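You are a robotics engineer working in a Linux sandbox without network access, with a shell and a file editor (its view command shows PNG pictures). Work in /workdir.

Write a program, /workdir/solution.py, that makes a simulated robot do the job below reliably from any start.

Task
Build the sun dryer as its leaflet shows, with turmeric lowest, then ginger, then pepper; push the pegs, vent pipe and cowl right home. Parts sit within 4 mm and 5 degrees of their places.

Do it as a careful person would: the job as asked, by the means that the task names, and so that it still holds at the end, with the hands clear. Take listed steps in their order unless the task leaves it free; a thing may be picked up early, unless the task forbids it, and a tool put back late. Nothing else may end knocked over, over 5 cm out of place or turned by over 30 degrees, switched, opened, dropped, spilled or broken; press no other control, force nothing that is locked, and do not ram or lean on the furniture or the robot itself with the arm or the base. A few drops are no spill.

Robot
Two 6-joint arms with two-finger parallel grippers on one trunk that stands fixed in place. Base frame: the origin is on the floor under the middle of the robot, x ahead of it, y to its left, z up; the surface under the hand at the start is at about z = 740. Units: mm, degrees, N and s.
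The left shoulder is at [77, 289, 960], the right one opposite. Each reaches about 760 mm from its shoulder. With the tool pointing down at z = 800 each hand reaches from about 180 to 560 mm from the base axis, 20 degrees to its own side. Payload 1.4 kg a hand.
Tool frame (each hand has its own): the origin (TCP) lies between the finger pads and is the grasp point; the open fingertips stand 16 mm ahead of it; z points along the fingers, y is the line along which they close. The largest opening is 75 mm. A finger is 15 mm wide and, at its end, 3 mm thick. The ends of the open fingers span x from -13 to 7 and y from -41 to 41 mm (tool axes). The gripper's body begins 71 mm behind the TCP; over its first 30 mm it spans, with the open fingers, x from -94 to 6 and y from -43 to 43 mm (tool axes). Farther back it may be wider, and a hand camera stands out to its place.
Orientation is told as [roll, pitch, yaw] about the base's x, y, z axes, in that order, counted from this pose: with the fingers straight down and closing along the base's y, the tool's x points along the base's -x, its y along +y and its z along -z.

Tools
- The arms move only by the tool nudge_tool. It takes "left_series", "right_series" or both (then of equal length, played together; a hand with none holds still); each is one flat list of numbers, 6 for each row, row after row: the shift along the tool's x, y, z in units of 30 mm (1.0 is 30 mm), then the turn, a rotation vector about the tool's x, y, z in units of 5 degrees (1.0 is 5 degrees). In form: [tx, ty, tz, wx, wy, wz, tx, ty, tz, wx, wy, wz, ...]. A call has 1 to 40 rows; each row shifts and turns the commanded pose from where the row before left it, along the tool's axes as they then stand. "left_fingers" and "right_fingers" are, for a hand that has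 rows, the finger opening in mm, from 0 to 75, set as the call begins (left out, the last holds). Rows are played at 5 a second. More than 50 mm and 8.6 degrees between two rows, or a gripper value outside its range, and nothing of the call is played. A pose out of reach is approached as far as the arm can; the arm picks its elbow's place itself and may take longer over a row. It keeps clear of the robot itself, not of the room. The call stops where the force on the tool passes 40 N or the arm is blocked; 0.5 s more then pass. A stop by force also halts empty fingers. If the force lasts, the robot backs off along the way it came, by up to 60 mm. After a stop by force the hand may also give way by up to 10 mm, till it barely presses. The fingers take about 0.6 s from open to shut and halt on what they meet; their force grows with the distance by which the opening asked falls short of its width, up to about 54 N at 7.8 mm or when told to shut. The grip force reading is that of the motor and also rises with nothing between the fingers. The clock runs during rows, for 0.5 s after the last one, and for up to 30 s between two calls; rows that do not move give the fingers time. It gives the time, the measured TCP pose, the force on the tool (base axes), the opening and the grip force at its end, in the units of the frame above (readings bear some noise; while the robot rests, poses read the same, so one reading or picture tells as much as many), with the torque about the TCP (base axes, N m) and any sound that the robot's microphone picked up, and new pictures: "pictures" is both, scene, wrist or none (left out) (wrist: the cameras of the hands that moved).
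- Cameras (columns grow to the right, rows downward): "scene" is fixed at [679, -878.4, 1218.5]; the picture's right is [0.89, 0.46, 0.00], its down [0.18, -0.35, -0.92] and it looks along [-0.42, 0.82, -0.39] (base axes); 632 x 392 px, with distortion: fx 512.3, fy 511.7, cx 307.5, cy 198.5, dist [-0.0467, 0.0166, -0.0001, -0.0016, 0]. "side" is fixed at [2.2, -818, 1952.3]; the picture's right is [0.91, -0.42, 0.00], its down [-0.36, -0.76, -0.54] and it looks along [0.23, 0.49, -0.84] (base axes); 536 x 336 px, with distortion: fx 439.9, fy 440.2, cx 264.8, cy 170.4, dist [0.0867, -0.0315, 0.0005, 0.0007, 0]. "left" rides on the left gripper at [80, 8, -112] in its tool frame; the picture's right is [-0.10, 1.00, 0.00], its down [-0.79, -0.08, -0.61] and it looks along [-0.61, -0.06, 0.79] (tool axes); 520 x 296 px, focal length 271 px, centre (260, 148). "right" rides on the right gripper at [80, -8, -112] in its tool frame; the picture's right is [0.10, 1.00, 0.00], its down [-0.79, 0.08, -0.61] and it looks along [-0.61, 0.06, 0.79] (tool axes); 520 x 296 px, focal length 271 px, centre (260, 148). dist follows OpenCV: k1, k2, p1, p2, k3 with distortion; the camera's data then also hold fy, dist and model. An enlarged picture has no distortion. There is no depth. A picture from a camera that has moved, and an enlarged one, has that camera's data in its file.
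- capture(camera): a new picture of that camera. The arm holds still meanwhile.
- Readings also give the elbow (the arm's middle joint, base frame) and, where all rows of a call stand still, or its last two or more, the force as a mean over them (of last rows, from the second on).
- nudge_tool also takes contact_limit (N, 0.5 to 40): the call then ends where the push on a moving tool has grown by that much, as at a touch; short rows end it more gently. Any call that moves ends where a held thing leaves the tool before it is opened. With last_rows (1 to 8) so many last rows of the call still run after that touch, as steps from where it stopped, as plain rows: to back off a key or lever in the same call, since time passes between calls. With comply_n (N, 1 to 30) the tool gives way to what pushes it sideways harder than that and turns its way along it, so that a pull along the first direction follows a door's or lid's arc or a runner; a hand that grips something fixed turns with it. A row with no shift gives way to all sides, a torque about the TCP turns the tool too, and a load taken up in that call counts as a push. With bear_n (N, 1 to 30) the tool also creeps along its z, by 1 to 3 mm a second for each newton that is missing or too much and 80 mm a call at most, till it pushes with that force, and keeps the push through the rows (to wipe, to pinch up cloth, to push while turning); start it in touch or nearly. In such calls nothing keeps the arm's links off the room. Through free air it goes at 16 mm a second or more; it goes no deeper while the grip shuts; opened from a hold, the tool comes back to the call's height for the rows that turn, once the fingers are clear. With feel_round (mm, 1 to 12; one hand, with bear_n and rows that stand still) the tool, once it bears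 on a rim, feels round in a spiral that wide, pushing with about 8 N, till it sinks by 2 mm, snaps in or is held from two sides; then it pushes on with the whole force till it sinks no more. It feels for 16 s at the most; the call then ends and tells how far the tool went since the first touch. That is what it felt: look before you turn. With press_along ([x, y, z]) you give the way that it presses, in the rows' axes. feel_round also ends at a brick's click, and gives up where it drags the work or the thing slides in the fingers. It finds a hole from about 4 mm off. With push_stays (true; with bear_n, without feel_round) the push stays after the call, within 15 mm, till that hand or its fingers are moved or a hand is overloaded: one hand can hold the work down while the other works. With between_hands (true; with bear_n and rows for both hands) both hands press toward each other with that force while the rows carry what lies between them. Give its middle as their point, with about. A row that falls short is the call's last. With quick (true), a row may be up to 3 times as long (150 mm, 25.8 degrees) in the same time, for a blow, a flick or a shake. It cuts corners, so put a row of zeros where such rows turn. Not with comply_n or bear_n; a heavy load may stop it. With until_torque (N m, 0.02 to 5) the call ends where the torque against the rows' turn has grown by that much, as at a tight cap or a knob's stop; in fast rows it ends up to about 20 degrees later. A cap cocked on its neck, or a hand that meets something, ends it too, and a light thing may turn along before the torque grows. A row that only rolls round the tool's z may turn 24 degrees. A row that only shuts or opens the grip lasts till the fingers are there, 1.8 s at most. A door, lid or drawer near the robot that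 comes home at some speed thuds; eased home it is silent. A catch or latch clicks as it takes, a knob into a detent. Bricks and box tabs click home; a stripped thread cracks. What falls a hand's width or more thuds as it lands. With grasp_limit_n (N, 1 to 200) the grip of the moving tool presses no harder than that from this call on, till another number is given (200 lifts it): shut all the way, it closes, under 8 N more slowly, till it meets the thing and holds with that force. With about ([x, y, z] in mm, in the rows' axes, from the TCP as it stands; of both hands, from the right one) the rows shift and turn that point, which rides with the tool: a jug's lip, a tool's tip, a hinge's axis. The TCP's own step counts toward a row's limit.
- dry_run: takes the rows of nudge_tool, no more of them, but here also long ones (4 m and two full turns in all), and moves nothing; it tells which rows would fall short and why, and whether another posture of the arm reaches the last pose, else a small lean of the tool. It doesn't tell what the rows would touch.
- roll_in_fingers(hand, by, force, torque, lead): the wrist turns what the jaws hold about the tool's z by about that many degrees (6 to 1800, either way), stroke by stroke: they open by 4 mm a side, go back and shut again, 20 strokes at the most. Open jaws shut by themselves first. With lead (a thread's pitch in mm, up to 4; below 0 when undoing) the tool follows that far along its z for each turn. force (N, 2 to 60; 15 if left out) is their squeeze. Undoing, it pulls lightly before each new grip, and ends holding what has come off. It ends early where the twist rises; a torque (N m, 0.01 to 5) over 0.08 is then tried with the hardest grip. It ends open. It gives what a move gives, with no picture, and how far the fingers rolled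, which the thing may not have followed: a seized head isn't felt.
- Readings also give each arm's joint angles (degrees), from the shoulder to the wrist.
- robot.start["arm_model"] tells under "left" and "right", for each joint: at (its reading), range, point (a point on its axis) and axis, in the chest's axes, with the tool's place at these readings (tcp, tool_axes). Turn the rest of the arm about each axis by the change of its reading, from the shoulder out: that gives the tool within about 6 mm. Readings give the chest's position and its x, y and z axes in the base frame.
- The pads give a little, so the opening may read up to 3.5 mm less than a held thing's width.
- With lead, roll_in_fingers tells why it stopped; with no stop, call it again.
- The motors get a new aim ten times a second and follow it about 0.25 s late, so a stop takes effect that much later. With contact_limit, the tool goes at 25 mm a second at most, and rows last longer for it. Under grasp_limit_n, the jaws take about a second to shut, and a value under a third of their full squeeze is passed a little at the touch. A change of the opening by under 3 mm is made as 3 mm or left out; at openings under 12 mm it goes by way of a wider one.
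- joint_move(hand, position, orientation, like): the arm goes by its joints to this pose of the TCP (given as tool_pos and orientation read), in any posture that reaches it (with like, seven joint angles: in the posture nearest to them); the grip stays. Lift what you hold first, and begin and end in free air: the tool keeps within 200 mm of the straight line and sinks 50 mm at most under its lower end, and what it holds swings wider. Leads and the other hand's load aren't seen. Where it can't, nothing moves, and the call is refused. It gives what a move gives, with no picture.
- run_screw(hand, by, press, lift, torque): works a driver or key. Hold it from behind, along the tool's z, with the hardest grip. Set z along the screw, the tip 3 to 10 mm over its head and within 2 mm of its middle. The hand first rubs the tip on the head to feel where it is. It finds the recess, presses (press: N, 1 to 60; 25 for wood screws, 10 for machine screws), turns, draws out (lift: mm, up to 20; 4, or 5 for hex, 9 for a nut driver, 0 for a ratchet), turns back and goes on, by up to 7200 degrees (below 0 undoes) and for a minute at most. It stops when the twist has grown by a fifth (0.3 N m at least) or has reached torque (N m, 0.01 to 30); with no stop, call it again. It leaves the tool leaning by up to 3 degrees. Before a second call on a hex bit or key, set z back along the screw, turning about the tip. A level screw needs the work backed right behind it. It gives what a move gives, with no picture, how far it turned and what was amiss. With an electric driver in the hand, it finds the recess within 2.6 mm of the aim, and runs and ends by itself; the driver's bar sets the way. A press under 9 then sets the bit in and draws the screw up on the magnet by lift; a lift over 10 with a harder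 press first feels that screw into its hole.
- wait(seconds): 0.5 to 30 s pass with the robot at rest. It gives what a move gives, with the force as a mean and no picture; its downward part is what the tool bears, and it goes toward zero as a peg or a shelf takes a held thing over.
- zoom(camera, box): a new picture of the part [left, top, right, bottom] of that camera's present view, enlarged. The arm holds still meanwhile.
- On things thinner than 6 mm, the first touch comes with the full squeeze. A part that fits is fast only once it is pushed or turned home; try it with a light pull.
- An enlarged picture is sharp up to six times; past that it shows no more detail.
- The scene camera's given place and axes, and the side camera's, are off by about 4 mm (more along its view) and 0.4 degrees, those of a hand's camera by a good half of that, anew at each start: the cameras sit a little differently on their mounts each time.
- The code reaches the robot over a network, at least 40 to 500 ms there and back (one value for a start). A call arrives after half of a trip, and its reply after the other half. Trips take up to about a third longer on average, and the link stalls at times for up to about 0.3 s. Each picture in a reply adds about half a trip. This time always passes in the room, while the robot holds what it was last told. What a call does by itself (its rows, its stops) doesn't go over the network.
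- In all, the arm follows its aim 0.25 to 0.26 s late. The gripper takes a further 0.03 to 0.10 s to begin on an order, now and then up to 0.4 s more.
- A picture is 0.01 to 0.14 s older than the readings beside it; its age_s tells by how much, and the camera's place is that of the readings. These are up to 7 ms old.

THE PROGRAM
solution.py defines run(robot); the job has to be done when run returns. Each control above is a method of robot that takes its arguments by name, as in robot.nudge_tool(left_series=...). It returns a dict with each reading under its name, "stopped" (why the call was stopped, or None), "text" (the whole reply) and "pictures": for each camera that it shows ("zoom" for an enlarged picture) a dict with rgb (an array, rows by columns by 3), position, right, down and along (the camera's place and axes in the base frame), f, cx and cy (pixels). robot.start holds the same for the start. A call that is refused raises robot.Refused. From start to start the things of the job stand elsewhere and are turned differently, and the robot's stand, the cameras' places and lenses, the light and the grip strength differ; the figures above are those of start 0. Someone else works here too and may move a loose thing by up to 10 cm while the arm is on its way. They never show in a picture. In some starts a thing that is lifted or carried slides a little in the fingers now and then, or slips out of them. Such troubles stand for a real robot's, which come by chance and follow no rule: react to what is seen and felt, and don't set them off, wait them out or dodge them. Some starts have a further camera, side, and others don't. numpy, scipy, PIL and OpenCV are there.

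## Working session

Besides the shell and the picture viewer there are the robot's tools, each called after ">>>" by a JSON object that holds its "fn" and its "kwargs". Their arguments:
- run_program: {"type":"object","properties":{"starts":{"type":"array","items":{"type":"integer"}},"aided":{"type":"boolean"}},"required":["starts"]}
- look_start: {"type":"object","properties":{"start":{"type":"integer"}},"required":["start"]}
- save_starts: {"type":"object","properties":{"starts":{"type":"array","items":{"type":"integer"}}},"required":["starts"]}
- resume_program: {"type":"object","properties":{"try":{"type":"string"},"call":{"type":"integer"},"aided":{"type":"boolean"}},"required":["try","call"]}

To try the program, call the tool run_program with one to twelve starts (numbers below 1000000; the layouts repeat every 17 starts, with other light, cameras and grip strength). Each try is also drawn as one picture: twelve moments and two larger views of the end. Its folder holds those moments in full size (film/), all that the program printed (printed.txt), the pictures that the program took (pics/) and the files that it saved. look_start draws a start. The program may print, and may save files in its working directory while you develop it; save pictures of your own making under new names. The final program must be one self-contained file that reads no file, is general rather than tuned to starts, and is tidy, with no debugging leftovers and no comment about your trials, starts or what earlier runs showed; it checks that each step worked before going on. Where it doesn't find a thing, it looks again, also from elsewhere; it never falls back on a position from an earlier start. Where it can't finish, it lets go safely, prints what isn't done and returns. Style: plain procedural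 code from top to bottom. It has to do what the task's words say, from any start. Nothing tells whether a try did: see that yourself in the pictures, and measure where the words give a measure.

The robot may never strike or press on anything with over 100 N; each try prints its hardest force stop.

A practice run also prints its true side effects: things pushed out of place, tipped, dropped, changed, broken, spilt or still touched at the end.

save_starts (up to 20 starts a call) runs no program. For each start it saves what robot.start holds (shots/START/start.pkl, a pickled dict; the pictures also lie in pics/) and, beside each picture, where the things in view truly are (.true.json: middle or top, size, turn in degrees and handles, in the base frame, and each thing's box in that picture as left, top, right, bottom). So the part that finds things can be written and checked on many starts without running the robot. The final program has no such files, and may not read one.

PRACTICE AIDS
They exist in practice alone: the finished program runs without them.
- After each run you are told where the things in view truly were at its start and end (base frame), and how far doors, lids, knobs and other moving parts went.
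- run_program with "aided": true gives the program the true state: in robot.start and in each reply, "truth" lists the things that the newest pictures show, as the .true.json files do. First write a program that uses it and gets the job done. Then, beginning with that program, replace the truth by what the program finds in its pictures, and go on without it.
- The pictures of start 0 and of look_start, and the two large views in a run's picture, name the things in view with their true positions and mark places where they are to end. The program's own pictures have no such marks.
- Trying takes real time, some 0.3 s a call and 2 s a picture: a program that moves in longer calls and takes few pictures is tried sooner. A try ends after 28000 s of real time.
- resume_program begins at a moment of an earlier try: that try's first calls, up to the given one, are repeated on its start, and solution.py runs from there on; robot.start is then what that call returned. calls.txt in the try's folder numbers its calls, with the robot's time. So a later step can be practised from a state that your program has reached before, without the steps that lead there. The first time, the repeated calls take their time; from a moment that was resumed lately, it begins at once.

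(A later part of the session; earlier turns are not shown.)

```bash
cd /workdir; cat src/70_motion* src/80_skills*
```

```text
# ---------------------------------------------------------------- moving

ROW_UNITS = np.r_[30.0, 30, 30, np.radians([5, 5, 5])]
STICTION = np.array([0.04, 0.15, 0.1, 0.24, 0.28, 0.26])  # degrees by which a moving joint trails its aim
STIFFNESS = np.array([310.0, 350, 300, 12, 12, 12])  # N m per radian
HARDEST_PUSH = 32


class Setback(Exception):
    """A step did not work; its text says how."""


def control(name, **arguments):
    reply = getattr(W['robot'], name)(**arguments)
    take_readings(reply)
    W['snaps'] += str(reply.get('heard', '')).count('snap')
    return reply


def nudge(hand, steps, gap=None, **options):
    """Plays steps (poses, each in the tool's axes after the one before) and keeps track of the arm's aim."""
    rows = to_twist(np.asarray(steps)) / ROW_UNITS
    if gap is not None:
        options[hand + '_fingers'] = float(gap)
    reply = control('nudge_tool', **{hand + '_series': rows.ravel().tolist()}, **options)
    aims = [W['aim'][hand]]
    for step in from_twist(rows * ROW_UNITS):
        aims += list(between(aims[-1], aims[-1] @ step, 8))
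    W['aim'][hand] = aims[apart(np.array(aims), W['state'][hand]['read'])[0].argmin() if reply['stopped'] else -1]
    if 'measured' in str(reply['stopped']):
        W['aim'][hand] = W['state'][hand]['read']
    return not reply['stopped']


def follow(hand, q, gap=None, **options):
    """Goes through true joint angles, one a row. Tells whether the arm got through without a stop."""
    errors, state, last = W['x'][W['arms'][hand]], W['state'][hand], true_joints(hand)
    play, trail, aims = state['play'], W['trail'][hand], [state['q']]
    for row in q:
        moving = np.abs(row - last) > 0.04
        trail = np.where(moving, np.sign(row - last) * STICTION, trail)
        play = -np.sign(trail[0]) if moving[0] else play
        last = np.where(moving, row, last)
        aims.append(row - error_terms(hand, row - errors[:6], play) @ errors + trail - W['trail'][hand])
    poses = link_frames(hand, np.array(aims), nominal_mount(hand))[5]
    steps = inv(poses[:-1]) @ poses[1:]
    through = all(nudge(hand, steps[first:first + 40], gap, **options) for first in range(0, len(steps), 40))
    moved = W['state'][hand]['q'] - state['q']
    short = np.clip(W['trail'][hand] + aims[-1] - W['state'][hand]['q'], -STICTION, STICTION)
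    W['trail'][hand] = np.where(np.abs(moved) > 0.5, trail, short)
    return through


def eased(count):
    return (1 - np.cos(np.linspace(0, np.pi, count + 1)[1:, None])) / 2


def travel(hand, path, gap=None):
    for goal in path[1:]:
        start = true_joints(hand)
        tool = tool_at(hand, np.linspace(start, goal, 21))
        mm, degrees = apart(tool[:-1], tool[1:])
        count = int(20 * max(mm.max() / 22, degrees.max() / 4.6)) + 3
        if not follow(hand, start + (goal - start) * eased(count), gap):
            raise Setback('the arm was stopped on its way')
    W['aim'][hand] = W['state'][hand]['read']


def glide(hand, T, pace=8.0, gap=None, **options):
    """Takes the tool straight to a pose, by pace mm a row. Tells whether it got through without a stop."""
    slack = from_twist(W['x'][W['nodes'][hand]['at']])
    mm, degrees = apart(pose(hand), T)
    q = joints_for(hand, between(pose(hand), T, int(max(mm / pace, 2 * degrees / pace)) + 1) @ inv(slack))
    if joint_room(hand, q).min() < -3:
        raise Setback('a pose is out of reach')
    return follow(hand, q, gap, **options)


def miss(hand, T, points, free=(0, 0, 0)):
    """How far points that ride with the tool are from where the pose T puts them, save along a free direction."""
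    errors = apply(T @ inv(pose(hand)), points) - points
    return np.linalg.norm(errors - 0.7 * np.outer(errors @ free, free), axis=1).max()


def settle(hand, T, tolerance, free=(0, 0, 1), tries=5):
    """Goes to a pose in free air and corrects what the soft joints leave."""
    name, misses = W['held'][hand], [np.inf]
    for k in range(tries):
        misses.append(miss(hand, T, outline(name) if name else apply(pose(hand), [(0, 0, 10), (0, 0, -30), (20, 0, 0)]), free))
        log('  miss', misses[-1])  # DEV
        if misses[-1] < tolerance * (1 + k ** 2 / 12):
            break
        if (min(misses[-2:]) > 4.5 and misses[-1] > 0.75 * misses[-2]) or not glide(hand, T, 6):
            raise Setback('something holds the arm up')
    W['aim'][hand] = W['state'][hand]['read']


def set_fingers(hand, gap, **options):
    nudge(hand, [np.eye(4)] * 3, gap, **options)


def relax(hand):
    """Takes the arm's aim back to where the tool is, so that it no longer presses."""
    log('  lead', tw(inv(W['state'][hand]['read']) @ W['aim'][hand]))  # DEV
    mm, degrees = apart(W['aim'][hand], W['state'][hand]['read'])
    if mm > 3:
        poses = np.concatenate([[W['aim'][hand]], between(W['aim'][hand], W['state'][hand]['read'], int(mm / 10 + degrees / 4) + 2)])
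        nudge(hand, inv(poses[:-1]) @ poses[1:])


def press_down(hand, point):
    """Pushes straight down at a point, harder by steps, until something snaps. Tells whether it did.

    Each joint's aim leads by its share of the torque, so that the soft wrist pushes without tilting the tool."""
    points, axes = joint_axes(hand, link_frames(hand, true_joints(hand), pose('mount ' + hand)))
    lead = np.degrees((axes * np.cross((point - points) / 1000, (0, 0, -1))).sum(1) / STIFFNESS)
    start, snaps, force = W['state'][hand]['q'], W['snaps'], 0

    def ramp(forces):
        poses = link_frames(hand, start + np.outer(forces, lead), nominal_mount(hand))[5]
        return nudge(hand, inv(poses[:-1]) @ poses[1:])

    while force < HARDEST_PUSH and W['snaps'] == snaps:
        force += 4
        if not ramp(force - np.array([4, 2, 0, 0, 0])):
            return W['snaps'] > snaps
    ramp(np.linspace(force, 0, force // 3 + 2))
    return W['snaps'] > snaps
# ---------------------------------------------------------------- handling

# What takes a part, where that isn't both sides, and how high above their own origins such parts take it.
ANCHORS = {'side': (), 'pipe': ('roof',), 'cowl': ('pipe',)}
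MOUTH_HEIGHTS = {'side': 125, 'roof': 28, 'pipe': 54}
FIRM = 200  # lifts the limit on the grip's force
PINCHED_SPAN = 36  # the widest that the fingers stand about a tenon and the head of a peg that is home


def path_to(hand, goal, gap):
    name, upright = W['held'][hand], None
    balls = gripper_balls(max(gap, W['state'][hand]['gap']))
    if name:
        T = relative(name, hand)[0]
        balls = np.vstack([balls, load_balls(name, T)])
        upright = T[:3, 2] if KIND[name] == 'tray' else None
    return find_path(hand, true_joints(hand), goal, balls, obstacles(hand, [name]), upright)


def go(hand, goal, gap=None):
    """Takes an arm to true joint angles by a clear way. The fingers go to gap as it sets off if they have room, else at the end."""
    path = path_to(hand, goal, gap or 0)
    if path is None:
        raise Setback('no clear way was found')
    sweep = np.vstack([gripper_balls(width) for width in np.linspace(W['state'][hand]['gap'], gap or 0, 5)])
    roomy = clearance(hand, true_joints(hand)[None], sweep, obstacles(hand), -20)[0] > 6
    travel(hand, path, gap if roomy else None)
    if gap is not None and not roomy:
        set_fingers(hand, gap)


def go_near(hand, poses, gap=None):
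    """Goes to the first of some tool poses that is within reach and has room, or else to the roomiest."""
    name, q = W['held'][hand], joints_for(hand, poses)
    balls = gripper_balls(gap or W['state'][hand]['gap'])
    if name:
        balls = np.vstack([balls, load_balls(name, relative(name, hand)[0])])
    go(hand, q[np.minimum(clearance(hand, q, balls, obstacles(hand, [name])), 10).argmax()], gap)


def park(hand):
    if np.abs(true_joints(hand) - PARK).max() > 10:
        go(hand, PARK)


def go_to_view(hand, points, leave_out, distances):
    """Takes a hand to where its camera sees many of the points. Tells whether it found such a place."""
    view = find_view(hand, points, leave_out, distances)
    path = None if view is None else path_to(hand, view, 12)
    if path:
        travel(hand, path, 12)
    return bool(path)


def pass_through(hand, offsets, **options):
    """Moves the tool, without turning it, through offsets from where it is."""
    start = pose(hand)
    return all(glide(hand, shift(*offset) @ start, **options) for offset in offsets)


def misfit(name, T):
    """How far a thing is from a pose, in mm and degrees, going by the nearest of its like poses."""
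    offsets = inv(T @ ALIKE[KIND[name]]) @ pose(name)
    middle, turns = model_of(name)['middle'], to_twist(offsets)[:, 3:] * (1, 1, model_of(name)['turns'] > 0)
    nearest = apart(np.eye(4), offsets)[1].argmin()
    return np.linalg.norm(apply(offsets[nearest], middle) - middle), np.degrees(np.linalg.norm(turns[nearest]))


def site_pose(name, site):
    """Where a thing has to go at a site; in the dryer, that goes by where the parts that take it really are."""
    if site['frame'] != 'base':
        return (pose(site['frame']) if site['frame'] else np.eye(4)) @ site['seat']
    anchors, base = ANCHORS.get(KIND[name], SIDES), pose('base')
    if name in PEGS:
        anchors = [min(SIDES, key=lambda side: apart(W['seated'][side], site['seat'])[0])]
    if not anchors:
        return base @ site['seat']
    real = np.array([apply(relative(other, 'base')[0], (0, 0, MOUTH_HEIGHTS[KIND[other]]))[0] for other in anchors])
    ideal = np.array([apply(W['seated'][other], (0, 0, MOUTH_HEIGHTS[KIND[other]]))[0] for other in anchors])
    skew = np.degrees((real[0, 1] - real[-1, 1]) / (ideal[0, 0] - ideal[-1, 0])) if len(anchors) == 2 else 0.0
    return base @ shift(*(real - ideal).mean(0)) @ turn('z', skew) @ site['seat']


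def in_tool_spread(name, T, mm, degrees):
    """Covariance, in a held thing's axes, from standard deviations in the tool's; T is its pose in the tool."""
    A = adjoint(inv(T))
    return without_spin(name, A @ spread(mm, degrees) @ A.T)


def lose(name):
    """Notes that a thing is no longer where it was known, and keeps the arms off that part of the bench."""
    (x0, y0, _), (x1, y1, top) = outline(name).min(0), outline(name).max(0)
    W['unseen'].append((x0 - 100, x1 + 100, y0 - 100, y1 + 100, 0, min(top, TABLE + 195), 0))
    W['things'].remove(name)


def check_place(name, pictures):
    """Makes sure that a thing still stands where it was seen."""
    before = pose(name)
    spreads = [level_spread(name, before, 0.3, 0.3), level_spread(name, before, 10, 7)]
    matches = study_together(pictures, name, spreads)
    log('  place', name, np.round(matches, 2), misfit(name, before))  # DEV
    if max(matches, default=1) > GOOD_MATCH and misfit(name, before)[0] < 8:
        return
    if max(matches, default=1) < GOOD_MATCH:
        for T in lookalikes(name, before)[::-1] if W['nodes'][name]['parent'] is None else ():
            put(name, None, T, level_spread(name, T, 4, 4))
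            if max(study_together(pictures, name, spreads[:1]), default=0) > GOOD_MATCH:
                break
        else:
            lose(name)
    raise Setback(f'the {name} was not where it had been seen')


def check_grip(hand, pictures):
    """Measures how the held thing sits in the fingers; it can slide and turn between their pads."""
    name = W['held'][hand]
    T = relative(name, hand)[0]
    spreads = [in_tool_spread(name, T, (1.2, 0.15, 1.2), (0.5, 2, 0.5)), in_tool_spread(name, T, (8, 0.3, 8), (1.5, 12, 1.5))]
    matches = study_together(pictures, name, spreads)
    log('  grip', name, np.round(matches, 2), 'slid', tw(relative(name, hand)[0] @ inv(W['nodes'][name]['pose'])))  # DEV
    if W['state'][hand]['gap'] < 1.5:
        raise Setback(f'the {name} slipped out of the fingers')
    return max(matches, default=0) > GOOD_MATCH


def look_at(cameras, points, names):
    """Enlarged pictures of some points, with the named things fitted to them."""
    pictures = [picture for picture in (snapshot(camera, points) for camera in cameras) if picture]
    for picture in pictures:
        study(picture, names)
    return pictures


def dryer(leave_out=None):
    return ['base'] + [name for name in W['seated'] if name != leave_out]


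def take(name, plan):
    """Looks at a thing from close by, grips it, lifts it and checks the grip."""
    hand, grasp, opening = plan['hand'], plan['poses'], plan['openings']
    park(OTHER[hand])
    backed = [shift(z=up) @ pose(name) @ grasp @ shift(z=-back) for back, up in ((65, 0), (45, 25), (25, 45), (0, 60), (0, 42))]
    go_near(hand, np.array(backed), opening)
    study(snapshot(hand), [other for other in W['things'] if other != name])
    check_place(name, look_at([hand], outline(name), []))
    log_truth(name)  # DEV
    go(hand, joints_for(hand, shift(z=18) @ pose(name) @ grasp))
    settle(hand, shift(z=18) @ pose(name) @ grasp, 1.2)
    check_place(name, look_at([hand], outline(name), []))
    settle(hand, shift(z=18) @ pose(name) @ grasp, 1.2)
    if not glide(hand, pose(name) @ grasp, 5, contact_limit=14) and not glide(hand, pose(name) @ grasp, 4, contact_limit=10):
        raise Setback('the fingers met something')
    settle(hand, pose(name) @ grasp, 1.2, (0, 0, 0), 3)
    log('  before grip', tw(inv(pose(hand)) @ pose(name) @ grasp))  # DEV
    set_fingers(hand, 0, grasp_limit_n=FIRM)
    if abs(W['state'][hand]['gap'] - plan['widths'] + 1.2) > 3.2:
        set_fingers(hand, opening)
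        raise Setback(f'the fingers missed the {name}')
    in_hand = from_twist(to_twist(relative(name, hand)[0] @ grasp) * (1, 0, 1, 0, 1, 0)) @ inv(grasp)
    put(name, hand, in_hand, in_tool_spread(name, in_hand, (0.8, 0.3, 0.8), 0.8))
    W['held'][hand] = name
    W['seated'].pop(name, None)
    W['pushed'].discard(name)
    pass_through(hand, plan['source']['loaded'][::-1], pace=6)
    check_grip(hand, look_at([hand, 'scene'], outline(name), []))
    mm, degrees = apart(inv(in_hand), inv(relative(name, hand)[0]))
    if mm > 7 or degrees > 12:
        raise Setback(f'the {name} slid in the fingers')


def like_pose(hand, name, site):
    """The like pose in which the held thing goes to a site most easily with the grip as it is, or None."""
    grasp = dict(poses=inv(relative(name, hand)[0])[None], widths=np.array([W['grip']['widths']]),
                 openings=np.array([W['grip']['openings']]))
    costs = rate_grasps(hand, name, dict(site, pose=site_pose(name, site)), grasp, obstacles(hand, [name], False), -1.5)[:, 0]
    return ALIKE[KIND[name]][costs.argmin()] if np.isfinite(costs.min()) else None


def look_at_work(hand, name, site, helper=False):
    """Measures a held part together with what is to take it; the other hand's camera can add a view."""
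    points = np.vstack([outline(name), apply(site_pose(name, site) @ inv(pose(name)), outline(name))])
    fixed = {'base': dryer(), 'holder': ['holder'], None: []}[site['frame']]
    helper = helper and go_to_view(OTHER[hand], points, [name], (200, 380))
    pictures = look_at(['scene', hand] + [OTHER[hand]] * helper, points, [])
    if fixed:
        matches = study_together(pictures, fixed[0], [level_spread(fixed[0], pose(fixed[0]), mm, mm / 2) for mm in (0.2, 6)])
        for other in fixed[1:]:
            loosen(other, without_spin(other, spread(0.15, 0.15)))
        matches += [match for picture in pictures for match in study(picture, fixed[1:]).values()]
        if max(matches, default=1) < FAIR_MATCH:
            raise Setback(f'the {fixed[0]} was not where it had been seen')
    seen = check_grip(hand, pictures)
    log('  doubt', doubt(name, 'base'), 'helper', helper)  # DEV
    park(OTHER[hand])
    return seen


def slide_in(hand, goal, way):
    """Follows a way in by feel. Gives the number of its points that were reached before the part was held up."""
    for k in range(1, len(way)):
        direction = (way[k] - way[k - 1]) / np.linalg.norm(way[k] - way[k - 1])
        for _ in range(2):
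            glide(hand, goal(way[k]), 4, contact_limit=16)
            lag = (goal(way[k]) - pose(hand))[:3, 3] @ direction
            log('  at', way[k], 'lag', lag, tw(inv(goal(way[k])) @ pose(hand)))  # DEV
            if lag < 2.6:
                break
        else:
            return k
    return len(way)


def let_go(hand, name, site):
    """Takes the push off a thing that stands, opens the fingers, backs away and sees where it has come to rest."""
    relax(hand)
    T = pose(name)
    set_fingers(hand, W['grip']['openings'])
    W['held'][hand] = None
    if site['frame']:
        put(name, site['frame'], inv(pose(site['frame'])) @ T, without_spin(name, spread(0.8, 0.8)))
    else:
        T = shift(*T[:2, 3], site['seat'][2, 3]) @ inv(shift(*site['seat'][:3, 3])) @ site['seat'] @ site['like']
        put(name, None, T, level_spread(name, T, 2.5, 2.5))
    if 'home' in site:
        W['seated'][name] = site['home']
    pass_through(hand, site['empty'])
    pictures = look_at([hand, 'scene'], outline(name), dryer(name))
    wide = without_spin(name, spread(5, 5)) if site['frame'] else level_spread(name, T, 10, 10)
    matches = study_together(pictures, name, [wide * 0, wide])
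    log('  result', name, np.round(matches, 2), misfit(name, site_pose(name, site)))  # DEV
    log_truth(name)  # DEV
    if max(matches, default=1) < FAIR_MATCH:
        raise Setback(f'the {name} did not stay where it was put')


def put_in(hand, name, site):
    """Carries the held thing to a site and puts it in; where it is held up, it is drawn back and measured anew."""
    def goal(offset):
        return shift(*offset) @ site_pose(name, site) @ site['like'] @ inv(relative(name, hand)[0])

    def choose_like():
        site['like'] = like_pose(hand, name, site)
        if site['like'] is None:
            raise Setback(f'with this grip, the place for the {name} is out of reach')

    look, mouth, *inside = site['loaded']
    steps = int(np.linalg.norm(inside[0] - mouth) / 4.5) + 2 if inside else 1
    way = np.vstack([np.linspace(mouth, (inside + [mouth])[0], steps)] + inside[1:] + [(0, 0, 0.5 * (name in PEGS))])
    choose_like()
    go_near(hand, np.array([goal(look + (0, 0, rise)) for rise in (25, 12, 0)]))
    look_at_work(hand, name, site)
    for attempt in range(4):
        choose_like()
        go(hand, joints_for(hand, goal(look)))
        settle(hand, goal(look), 1.2)
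        seen = look_at_work(hand, name, site, attempt > 0)
        if site['frame'] and not attempt and (not seen or doubt(name, site['frame']) > 0.8):
            look_at_work(hand, name, site, True)
        log_truth(name)  # DEV
        checkpoint('hover ' + name)  # DEV
        inward = (way[1] - way[0]) / np.linalg.norm(way[1] - way[0])
        aside = np.cross(inward, RNG.normal(0, 0.5 * max(attempt - 1, 0), 3))
        settle(hand, goal(look), 1.5)
        settle(hand, goal(mouth + aside), 0.7, inward)
        snaps, reached = W['snaps'], slide_in(hand, goal, way + aside)
        if reached == len(way):
            if name not in PEGS:
                glide(hand, goal((0, 0, -1.5)), 2, contact_limit=12)
            look_at_work(hand, name, site)
            mm, degrees = misfit(name, site_pose(name, site))
            log('  held misfit', mm, degrees)  # DEV
            if mm < (3.2 if site['frame'] else 6) and degrees < (12 if name in PEGS else 6):
                if name in ('pipe', 'cowl') and 'home' in site:
                    push_home(hand, name, snaps)
                return let_go(hand, name, site)
        relax(hand)
        for offset in way[:reached][:0:-1]:
            if np.linalg.norm((goal(offset) - pose(hand))[:3, 3]) > 8:
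                glide(hand, goal(offset), 6)
        settle(hand, goal(mouth - 2 * inward), 1.5, (0, 0, 0))
        glide(hand, goal(look), 6)
    raise Setback(f'the {name} would not go in')


def push_home(hand, name, snaps):
    """Presses the held pipe or cowl down until it snaps in; snaps is the count from before it was set on."""
    for _ in range(2):
        if W['snaps'] == snaps:
            relax(hand)
            press_down(hand, pose(name)[:3, 3])
    if W['snaps'] > snaps:
        W['pushed'].add(name)


def shortfall(name):
    """How far a peg stands out of its tenon beyond its head's length."""
    return -(inv(site_pose(name, seat_site(name, W['seated'][name]))) @ pose(name))[0, 3]


def pinch_home(name):
    """Squeezes a peg that has been started home between two fingers, so that the push doesn't shift the dryer."""
    site, (poses, costs), choices = seat_site(name, W['seated'][name]), pinch_poses(20000), []
    short = shortfall(name)
    behind, opening = shift(-max(short - 13, 0)), min(48 + 2 * max(short, 0), 75)
    for hand in HANDS:
        boxes, rooms, gaps = obstacles(hand, [name], False), [], []
        for offset, gap in ((shift(z=30) @ behind, opening), (behind, opening), (np.eye(4), 46)):
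            q = joints_for(hand, site_pose(name, site) @ offset @ poses)
            rooms.append(joint_room(hand, q))
            gaps.append(clearance(hand, q, gripper_balls(gap), boxes))
        room, gap = np.min(rooms, 0), np.min(gaps, 0)
        choices += [dict(hand=hand, poses=poses[k], costs=costs[k] + 15 / room[k] + 2 / gap[k])
                    for k in np.flatnonzero((room > 1.5) & (gap > 0.5))]
    plan = cheapest(choices)
    hand = plan['hand']
    log('  pinch', hand, short, plan['costs'], len(choices), tw(plan['poses']))  # DEV

    def goal(offset):
        return site_pose(name, site) @ offset @ plan['poses']

    park(OTHER[hand])
    go(hand, joints_for(hand, goal(shift(z=30) @ behind)), opening)
    settle(hand, goal(shift(z=18) @ behind), 1.5)
    look_at([hand, 'scene'], np.vstack([outline(name), apply(site_pose(name, site), box(-30, 40, -35, 35, -20, 20))]), dryer())
    settle(hand, goal(shift(z=18) @ behind), 1.0)
    if not glide(hand, goal(behind), 4, contact_limit=14) and not glide(hand, goal(behind), 3, contact_limit=10):
        raise Setback('the fingers met something')
    settle(hand, goal(np.eye(4)), 0.8, (0, 0, 0), 4)
    checkpoint('pinch ' + name)  # DEV
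    for force in (FIRM, FIRM):
        set_fingers(hand, 0, grasp_limit_n=force)
    span = W['state'][hand]['gap']
    for force in (15, 4):  # let go at once, a peg springs back
        set_fingers(hand, 0, grasp_limit_n=force)
    for force in (4, FIRM):
        set_fingers(hand, 52, grasp_limit_n=force)
    pass_through(hand, RISE)
    put(name, 'base', inv(pose('base')) @ site_pose(name, site), spread((1.5, 0.4, 0.4), 1.5))
    pictures = look_at([hand, 'scene'], outline(name), dryer(name))
    matches = study_together(pictures, name, [np.zeros((6, 6)), np.diag([short ** 2, 0, 0, 0, 0, 0])])
    log('  pinched', span, np.round(matches, 2), tw(inv(site_pose(name, site)) @ pose(name)))  # DEV
    log_truth(name)  # DEV
    if max(matches, default=1) < FAIR_MATCH:
        raise Setback(f'the {name} is not in its hole')
    if span < PINCHED_SPAN and shortfall(name) < 2:
        W['pushed'].add(name)
```

```bash
cd /workdir; cat src/90_job* src/65_sites*
```

```text
# ---------------------------------------------------------------- the job

SURVEY = np.array([[-10, -5, 85, 78, 105, -100], [15, -5, 90, 75, 115, -90], [40, -10, 95, 70, 120, -100],
                   [60, 20, 75, 60, 110, -100], [45, 35, 55, 70, 110, -100], [25, 5, 85, 75, 90, 0],
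                   [35, 10, 80, 70, 75, 90]], float)  # joint angles that hold a hand's camera high over the bench
OVER_BENCH, OVER_BACK = (0, 900, -900, 900, 0, TABLE + 175, 0), (580, 900, -900, 900, 0, TABLE + 275, 0)
BY_SIZE = ('base', 'holder', 'roof') + SIDES + PANELS + TRAYS + ('leaflet', 'pipe', 'cowl') + PEGS
MOST_SETBACKS, MOST_TRIES = 14, 14


def survey_pictures(scatter):
    """Pictures of the whole bench from high above; scatter (degrees) gives other viewpoints."""
    for hand in HANDS:
        park(hand)
    pictures = [snapshot('scene')]
    for hand in HANDS:
        poses = SURVEY + RNG.uniform(-scatter, scatter, SURVEY.shape) * (1.5, 0.7, 0.7, 0.7, 1, 2)
        for q in poses[clearance(hand, poses, gripper_balls(12), obstacles(hand)) > 25]:
            path = path_to(hand, q, 12)
            if path:
                travel(hand, path, 12)
                pictures.append(snapshot(hand))
        park(hand)
    return pictures


def close_pictures(name):
    """Pictures from several sides of the place where a thing was last known."""
    x, y, _ = outline(name).mean(0)
    hand, pictures = HANDS[int(y < 0)], []
    for _ in range(4):
        if go_to_view(hand, box(x - 80, x + 80, y - 80, y + 80, TABLE + 20, TABLE + 120), [], (280, 450)):
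            pictures.append(snapshot(hand))
            study(pictures[-1], W['things'])
    park(hand)
    return pictures


def find_rack(pictures):
    """Finds the holder with the four boards that stand in it at the start."""
    if find('rack', pictures):
        W['nodes']['holder'] = W['nodes'].pop('rack')
        W['things'][-1:] = ['holder', *IN_HOLDER]
        for name, T in IN_HOLDER.items():
            put(name, 'holder', T, spread((0.5, 0.5, 0.2), 0.3) + level_spread(name, T, 1.0, 0.3))


def still_there(pictures, name):
    """Whether pictures show a thing where it was, or show too little of that place to tell."""
    now = dict(state=dict(W['state']))
    loosen(name, level_spread(name, pose(name), *((0.7, 0.5) if name in W['seated'] else (2, 1.5))))
    shown = by_sight(pictures, name)[0][:4]
    match = study_stored(shown, name)
    log('   still', name, len(shown), match)  # DEV
    revisit(now)
    return len(shown) < 2 or match > (POOR_MATCH if name in W['done'] else FAIR_MATCH)


def seek(name, pictures):
    """Searches the bench for a thing. A part that was built in and lies nowhere else is only hidden in the dryer."""
    if name in STEPS and name in W['nodes']:
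        pictures = close_pictures(name) + pictures
    note_seek(name, pictures)  # DEV
    if name == 'holder' and name not in W['nodes']:
        find_rack(pictures)
    elif name in IN_HOLDER and 'holder' not in W['nodes']:
        return
    elif not find(name, pictures) and name in W['done']:
        W['things'].append(name)
    else:
        W['seated'].pop(name, None)
        W['done'].discard(name)


def survey(needed):
    """Looks over the bench, checks what is known and finds what isn't. It looks again from elsewhere for what is needed."""
    pictures = []
    for scatter in (6 * bool(W['setbacks']), 12, 20):
        new, sought = survey_pictures(scatter), []
        pictures = new + pictures[:16]
        for name in BY_SIZE:
            if name in W['things'] and not still_there(new, name):
                lose(name)
            if name not in W['things']:
                seek(name, pictures)
                sought.append(name)
        name_trays(pictures, [name for name in TRAYS if name in sought and name in W['things'] and name not in W['done']])
        if all(name in W['things'] for name in needed):
            still_there(new, 'shelf')
            note_bench(pictures)
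            W['unseen'] += [OVER_BACK] * ('leaflet' not in W['things'])
            note_survey(pictures)  # DEV
            return
    raise Setback('not found: ' + ', '.join(name for name in needed if name not in W['things']))


def set_aside(hand, name):
    """Puts a held part back where it came from or, failing that, on a free place."""
    sites = [W['grip']['source']] + sorted(stopover_sites(name, 2000), key=lambda site: site['cost'])[:200]
    usable = (site for site in sites if like_pose(hand, name, site) is not None)
    for site in itertools.islice(usable, 3):
        try:
            return put_in(hand, name, site)
        except Setback as problem:
            log('  SETBACK aside', problem)  # DEV
            if not W['held'][hand] or W['state'][hand]['gap'] < 1.5:
                return None
    for _ in range(12):
        lower = shift(z=-min(25, outline(name)[:, 2].min() - TABLE + 3)) @ pose(hand)
        if not joint_room(hand, joints_for(hand, lower)) > 0 or not glide(hand, lower, 4, contact_limit=8):
            break
    relax(hand)
    return set_fingers(hand, W['grip']['openings'])


def free_hands():
    """Leaves both hands empty and clear of the work, whatever state a step was left in."""
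    for hand in HANDS:
        name = W['held'][hand]
        if name and W['state'][hand]['gap'] > 1.5:
            set_aside(hand, name)
        if W['held'][hand]:
            put(name, None, pose(name), np.eye(6))
            W['held'][hand] = None
            lose(name)
        if pose(hand)[2, 3] < TABLE + 260:
            relax(hand)
            balls, boxes = gripper_balls(W['state'][hand]['gap']), obstacles(hand)
            poses = np.array([shift(z=up) @ pose(hand) @ shift(z=-back) for up, back in ((40, 0), (25, 20), (0, 40), (20, 0))])
            gaps = np.minimum(clearance(hand, joints_for(hand, poses), balls, boxes), 12)
            if gaps.max() > -20:
                glide(hand, poses[gaps.argmax()], 6, contact_limit=20)


def attempt(name, step, *arguments):
    """Tries a step for a part. After a setback it first frees the hands and looks over the bench again."""
    try:
        if W['upset'] or name not in W['things']:
            free_hands()
            survey(['base', name])
            W['upset'] = False
        else:
            step(name, *arguments)
    except Setback as problem:
        log('SETBACK', name, problem)  # DEV
        W['setbacks'] += 1
        W['upset'] = True
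        if W['setbacks'] > MOST_SETBACKS:
            raise


def move(name, plan):
    log('PLAN', name, plan['hand'], plan['costs'], plan['target']['frame'], tw(plan['poses']))  # DEV
    checkpoint(name)  # DEV
    W['grip'] = plan
    take(name, plan)
    put_in(plan['hand'], name, plan['target'])


def make_handy(name, later):
    """Moves a part that could not go straight to its seat at its step to a place from which it can."""
    if all(plan['costs'] > 40 for plan in direct_plans(name, site_of(name), later['endings'], later['boxes'])):
        plans = relays(name, site_of(name), boxes_for(name), later['endings'], later['boxes'])
        if plans:
            move(name, cheapest(plans))
    W['handy'].add(name)


def is_home(name):
    if name not in W['seated'] or (name in PUSH_FITS and name not in W['pushed']):
        return False
    mm, degrees = misfit(name, pose('base') @ W['homes'][name])
    log('  home?', name, mm, degrees)  # DEV
    return mm < 3.3 and (degrees < 4.2 or name in PEGS)


def advance(name):
    """Does the next thing that brings a part toward its home."""
    if is_home(name):
        W['done'].add(name)
    elif name in PEGS and name in W['seated'] and misfit(name, pose('base') @ W['seated'][name])[0] < 24:
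        pinch_home(name)
    else:
        move(name, choose_plan(name))


def build():
    W['unseen'] = [OVER_BENCH, OVER_BACK]
    survey(('base',) + STEPS)
    steps = plan_steps()
    W['homes'] = {name: step['home'] for name, step in steps.items()}
    log('front', heading(W['homes']['back']), {name: round(step['cost']) for name, step in steps.items()})  # DEV
    for name in PUSH_FITS:  # the growing dryer can bar the way to small parts that lie close to it
        for _ in range(6):
            if name not in W['handy']:
                attempt(name, make_handy, steps[name])
    assemble()


def assemble():
    tries = dict.fromkeys(STEPS, 0)
    while len(W['done']) < len(STEPS):
        name = next(name for name in STEPS if name not in W['done'])
        tries[name] += 1
        if tries[name] > MOST_TRIES:
            raise Setback(f'the {name} did not come to sit in its place')
        attempt(name, advance)


def run(robot):
    W['robot'] = robot
    W['robot'] = dev_start(robot)  # DEV
    start_filter(robot.start)
    for stint in (build, free_hands, lambda: park('left'), lambda: park('right')):
        try:
            stint()
        except (Setback, robot.Refused) as problem:
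            print('Stopped:', problem)
    left_over = [name for name in STEPS if name not in W['done']]
    print('Not done: ' + ', '.join(left_over) if left_over else 'The dryer is built.')
    dev_end()  # DEV
# ---------------------------------------------------------------- where things are taken and set

# The parts' places on the base, in the leaflet's order. The base is alike both ways round.
SEATS = {'side 1': shift(-80, 0, 20), 'side 2': turn('z', 180) @ shift(-80, 0, 20), 'back': shift(0, 58, 20),
         'turmeric': shift(z=50), 'ginger': shift(z=82), 'pepper': shift(z=114), 'pane': shift(0, -58, 20),
         'roof': shift(z=145), 'peg 1': shift(-88, 0, 164), 'peg 2': turn('z', 180) @ shift(-88, 0, 164),
         'pipe': shift(z=159), 'cowl': shift(z=203.2)}
STEPS = tuple(SEATS)
SIDES, PANELS, PEGS = ('side 1', 'side 2'), ('back', 'pane'), ('peg 1', 'peg 2')
PUSH_FITS = PEGS + ('pipe', 'cowl')
# A part's way in, as offsets from its seat: where it is looked at, just before the mouth, just inside it, and on.
INTO_SLOT = [(0, 0, 30), (0, 0, 24), (0, 0, 11)]
INTO_GROOVES = [(0, 0, 135), (0, 0, 129), (0, 0, 115), (0, 0, 80), (0, 0, 40)]
WAYS_IN = {'side': INTO_SLOT, 'back': INTO_GROOVES, 'pane': INTO_GROOVES,
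           'tray': [(0, -132, 3), (0, -124, 3), (0, -106, 3), (0, -92, 3), (0, -45, 3), (0, 0, 3)],
           'roof': [(0, 0, 45), (0, 0, 39), (0, 0, 24)], 'peg': [(-36, 0, 16), (-33, 0, 0.5), (-21, 0, 0.5)],
           'pipe': [(0, 0, 24), (0, 0, 18), (0, 0, 5)], 'cowl': [(0, 0, 20), (0, 0, 14), (0, 0, 3)]}
WAYS_OUT = {'tray': [(0, 0, 18), (0, -35, 18), (0, -70, 18)]}  # the empty hand's
RISE = [(0, 0, 18), (0, 0, 42)]


def bench_site(T):
    """A place on the bench, with the offsets that a hand passes with and without the thing."""
    return dict(frame=None, seat=T, pose=T, loaded=np.array([(0, 0, 44.0), (0, 0, 16)]), empty=np.array(RISE, float), cost=0)


def holder_site(seat):
    return dict(bench_site(pose('holder') @ seat), frame='holder', seat=seat, loaded=np.array(INTO_SLOT, float))


def seat_site(name, home, short=0):
    """A place in the dryer. A peg is let go some way short of its home, where the fingers are clear of the tenon."""
    T = pose('base') @ home @ shift(-short)
    return dict(frame='base', seat=home @ shift(-short), home=home, pose=T, cost=short / 4,
                loaded=np.add(WAYS_IN[KIND[name]], (short, 0, 0)) @ T[:3, :3].T,
                empty=np.array(WAYS_OUT.get(KIND[name], RISE)) @ T[:3, :3].T)


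def site_of(name):
    """The site where a thing stands now."""
    if name in W['seated'] and apart(relative(name, 'base')[0], W['seated'][name])[0] < 30:
        return dict(seat_site(name, W['seated'][name]), pose=pose(name))
    if W['nodes'][name]['parent'] == 'holder':
        return dict(holder_site(IN_HOLDER[name]), pose=pose(name))
    return bench_site(pose(name))


def is_taken(name, seat):
    return any(other != name and apart(seat, taken)[0] < 0.5 for other, taken in W['seated'].items())


def target_sites(name, home):
    return [seat_site(name, home, short) for short in ((8, 14, 19) if name in PEGS else (0,))]


def stopover_sites(name, count):
    """Free places where a part can be set down to be taken anew."""
    if name in PANELS:
        return [holder_site(IN_HOLDER[name])] + [seat_site(name, SEATS[panel]) for panel in PANELS if not is_taken(name, SEATS[panel])]
    T = (shift(RNG.uniform(200, 580, count), RNG.uniform(-480, 480, count), TABLE) @ turn('z', RNG.uniform(0, 360, count))
         @ REST_POSES[KIND[name]][0])
    balls = load_balls(name, np.eye(4))
    centres = apply(T, balls[:, :3])
    on_bench = (centres[..., :2] @ W['bench'][:, :2].T + W['bench'][:, 2]).max((1, 2)) < -15
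    boxes = [(np.eye(4), np.array(limits, float), 0.0) for limits in W['unseen']]
    boxes += [b for other in W['things'] if other != name for b in thing_boxes(other, pose(other))]
    gaps = np.where(on_bench, gaps_to(centres, balls[:, 3], boxes), 0)
    return [dict(bench_site(place), cost=(40 - gap) / 2) for place, gap in zip(T, gaps) if gap > 14]


def reach_at(hand, name, site, poses):
    """Joint angles along a site's ways for each like pose of the thing and each grasp, and the room they leave."""
    offsets = np.vstack([np.zeros(3), site['empty'], site['loaded']])
    q = joints_for(hand, shift(*offsets.T)[:, None, None] @ (site['pose'] @ ALIKE[KIND[name]][:, None] @ poses))
    return q, joint_room(hand, q).min(0)


def rate_grasps(hand, name, site, grasps, boxes, least=0.8):
    """Cost, by like pose and grasp, of handling a thing at a site; infinite where it can't be done."""
    q, room = reach_at(hand, name, site, grasps['poses'])
    gaps = np.where(room > least + 0.7, 40.0, -99.0)
    for k, (width, opening) in itertools.product(range(len(q)), set(zip(grasps['widths'], grasps['openings']))):
        empty, alive = k <= len(site['empty']), (gaps > least) & (grasps['widths'] == width)
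        gaps[alive] = np.minimum(gaps[alive], clearance(hand, q[k][alive], gripper_balls(opening if empty else width),
                                                        boxes + (thing_boxes(name, site['pose']) if empty else [])))
    costs = 50 / (np.maximum(room, 0) + 2) + 12 / (np.maximum(gaps - least, 0) + 1) + site['cost']
    return np.where(gaps > least, costs, np.inf)


def usable_grasps(hand, name, site, grasps, boxes):
    """Those grasps that serve at a site, the best first, with its cost added and turned to the best like pose."""
    grasps = subset(grasps, reach_at(hand, name, site, grasps['poses'])[1].max(0) > 1.5)
    costs = rate_grasps(hand, name, site, grasps, boxes)
    grasps = dict(grasps, costs=grasps['costs'] + costs.min(0), poses=ALIKE[KIND[name]][costs.argmin(0)] @ grasps['poses'])
    return subset(grasps, np.argsort(grasps['costs'])[:np.isfinite(grasps['costs']).sum()])


def transfers(hand, name, grasps, source, boxes, target):
    """Plans for taking a thing at the source with some of the grasps, which all serve at the target."""
    grasps = usable_grasps(hand, name, source, grasps, boxes)
    return [dict(subset(grasps, k), hand=hand, source=source, target=target) for k in range(min(4, len(grasps['costs'])))]


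def best_reach(hand, name, grasps, places):
    """For each of many poses of a thing, the most joint room that one of the grasps leaves above it."""
    poses = (ALIKE[KIND[name]][:, None] @ grasps['poses'][:40]).reshape(-1, 4, 4)
    poses = RNG.permutation(poses[(places[0] @ poses)[:, 2, 2] < -0.3])[:40]
    return joint_room(hand, joints_for(hand, shift(z=25) @ places[:, None] @ poses)).max(1, initial=-99)


def relays(name, source, boxes, endings, later):
    """Plans for bringing a thing to a stopover from which, among the later boxes, an ending (hand, grasps, target) can be had."""
    starts = {hand: usable_grasps(hand, name, source, GRASPS[KIND[name]], boxes[hand]) for hand in HANDS}
    stops = [stop for stop in stopover_sites(name, 4000)[:400] if apart(stop['pose'], source['pose'])[0] > 5]
    if not stops or not endings:
        return []
    places = np.array([stop['pose'] for stop in stops])
    reach = np.minimum(np.max([best_reach(hand, name, starts[hand], places) for hand in HANDS], 0),
                       np.max([best_reach(hand, name, grasps, places) for hand, grasps, _ in endings], 0))
    plans = []
    for k in np.argsort([stop['cost'] for stop in stops] - np.minimum(reach, 20))[:60]:
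        firsts = [plan for hand in HANDS for plan in transfers(
            hand, name, usable_grasps(hand, name, stops[k], subset(starts[hand], slice(150)), boxes[hand]),
            source, boxes[hand], stops[k])]
        onward = [plan['costs'] for hand, grasps, target in (endings if firsts else [])
                  for plan in transfers(hand, name, subset(grasps, slice(150)), stops[k], later[hand], target)]
        plans += [dict(plan, costs=plan['costs'] + min(onward)) for plan in (firsts if onward else [])]
        if len(plans) > 24:
            break
    return plans


def endings_at(name, targets, boxes):
    endings = [(hand, usable_grasps(hand, name, target, GRASPS[KIND[name]], boxes[hand]), target)
               for hand in HANDS for target in targets]
    return [ending for ending in endings if len(ending[1]['costs'])]


def direct_plans(name, source, endings, boxes):
    return [plan for hand, grasps, target in endings for plan in transfers(hand, name, grasps, source, boxes[hand], target)]


def cheapest(plans):
    """The best of some plans; after setbacks, chance has a growing share in the choice."""
    if not plans:
        raise Setback('no grasp was found that serves both where it lies and where it goes')
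    return min(plans, key=lambda plan: plan['costs'] * RNG.uniform(1, 1 + 0.1 * W['setbacks']))


def boxes_for(name):
    return {hand: obstacles(hand, [name], False) for hand in HANDS}


def choose_plan(name):
    """The hand and grasp with which to take a part: straight to its seat if that can be done, else to a stopover."""
    source, boxes = site_of(name), boxes_for(name)
    endings = endings_at(name, target_sites(name, W['homes'][name]), boxes)
    return cheapest(direct_plans(name, source, endings, boxes) or relays(name, source, boxes, endings, boxes))


def rehearse(degrees):
    """Goes through the steps in thought, with the dryer turned on its base and the farther side set first.

    Gives for each step the part's home, what will be in the way, the endings and the cost."""
    kept, steps = {key: W[key].copy() for key in ('x', 'P', 'nodes', 'seated')}, {}
    homes = {name: turn('z', degrees) @ seat for name, seat in SEATS.items()}
    homes.update(zip(SIDES, sorted([SEATS[side] for side in SIDES], key=lambda seat: -(pose('base') @ seat)[0, 3])))
    for name, home in homes.items():
        boxes = boxes_for(name)
        endings = endings_at(name, target_sites(name, home), boxes)
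        detour = (1000 if name == 'pane' else 60) + min([grasps['costs'][0] for _, grasps, _ in endings], default=5000)
        cost = min([plan['costs'] for plan in direct_plans(name, site_of(name), endings, boxes)], default=detour)
        steps[name] = dict(home=home, boxes=boxes, endings=endings, cost=cost)
        W['seated'][name] = home
        put(name, 'base', home, np.eye(6))
    W.update(kept)
    return steps


def plan_steps():
    """Chooses which way the dryer is to face and which peg goes where."""
    rehearsals, steps = [rehearse(0), rehearse(180)], {}
    for names in (PEGS, [name for name in STEPS if name not in PEGS]):
        best = np.argmin([sum(rehearsal[name]['cost'] for name in names) for rehearsal in rehearsals])
        steps.update({name: rehearsals[best][name] for name in names})
    return steps


def finger_depth(poses, x, y, z):
    """How far the deepest of some points on a plane lies inside a finger's outline, for each tool pose."""
    points = apply(inv(poses), np.array(list(itertools.product([x], np.linspace(*y, 7), np.linspace(*z, 7)))))
    across, along = points[..., 0], points[..., 2]
    return np.minimum(np.minimum(16 - along, 7 - across), 0.8 * (across + 5) + 0.6 * (16 - along)).max(1)


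def pinch_poses(count):
    """Tool poses in a peg's seat with one finger behind its head and the other on the tenon, beside its tip; and their costs."""
    lean, tilt, yaw, y, z = RNG.uniform((-75, -14, -20, -10, -4), (75, 14, 20, 10, 10), (count, 5)).T
    poses = (shift(-1, y, z) @ turn('z', yaw) @ turn('y', tilt) @ turn('x', lean) @ turn('z', RNG.choice((-90, 90), count))
             @ DOWN @ shift(z=-16))
    above_roof = apply(poses, box(-5, 7, -24, 24, 16, 16))[..., 2].min(1) + 7
    margins = np.min([finger_depth(poses, -18, (-7, 7), (-7, 7)) - 2, finger_depth(poses, 16, (-18, 18), (-7, 11.5)) - 2, above_roof]
                     + [-finger_depth(poses, x, (-3.5, 3.5), (-3.5, 3.5)) for x in (16, 26)], 0)
    keep = margins > 1.5
    return poses[keep], (np.hypot(tilt, yaw) / 6 + np.abs(lean) / 60 + 10 / np.clip(margins, 1, 3))[keep]
```

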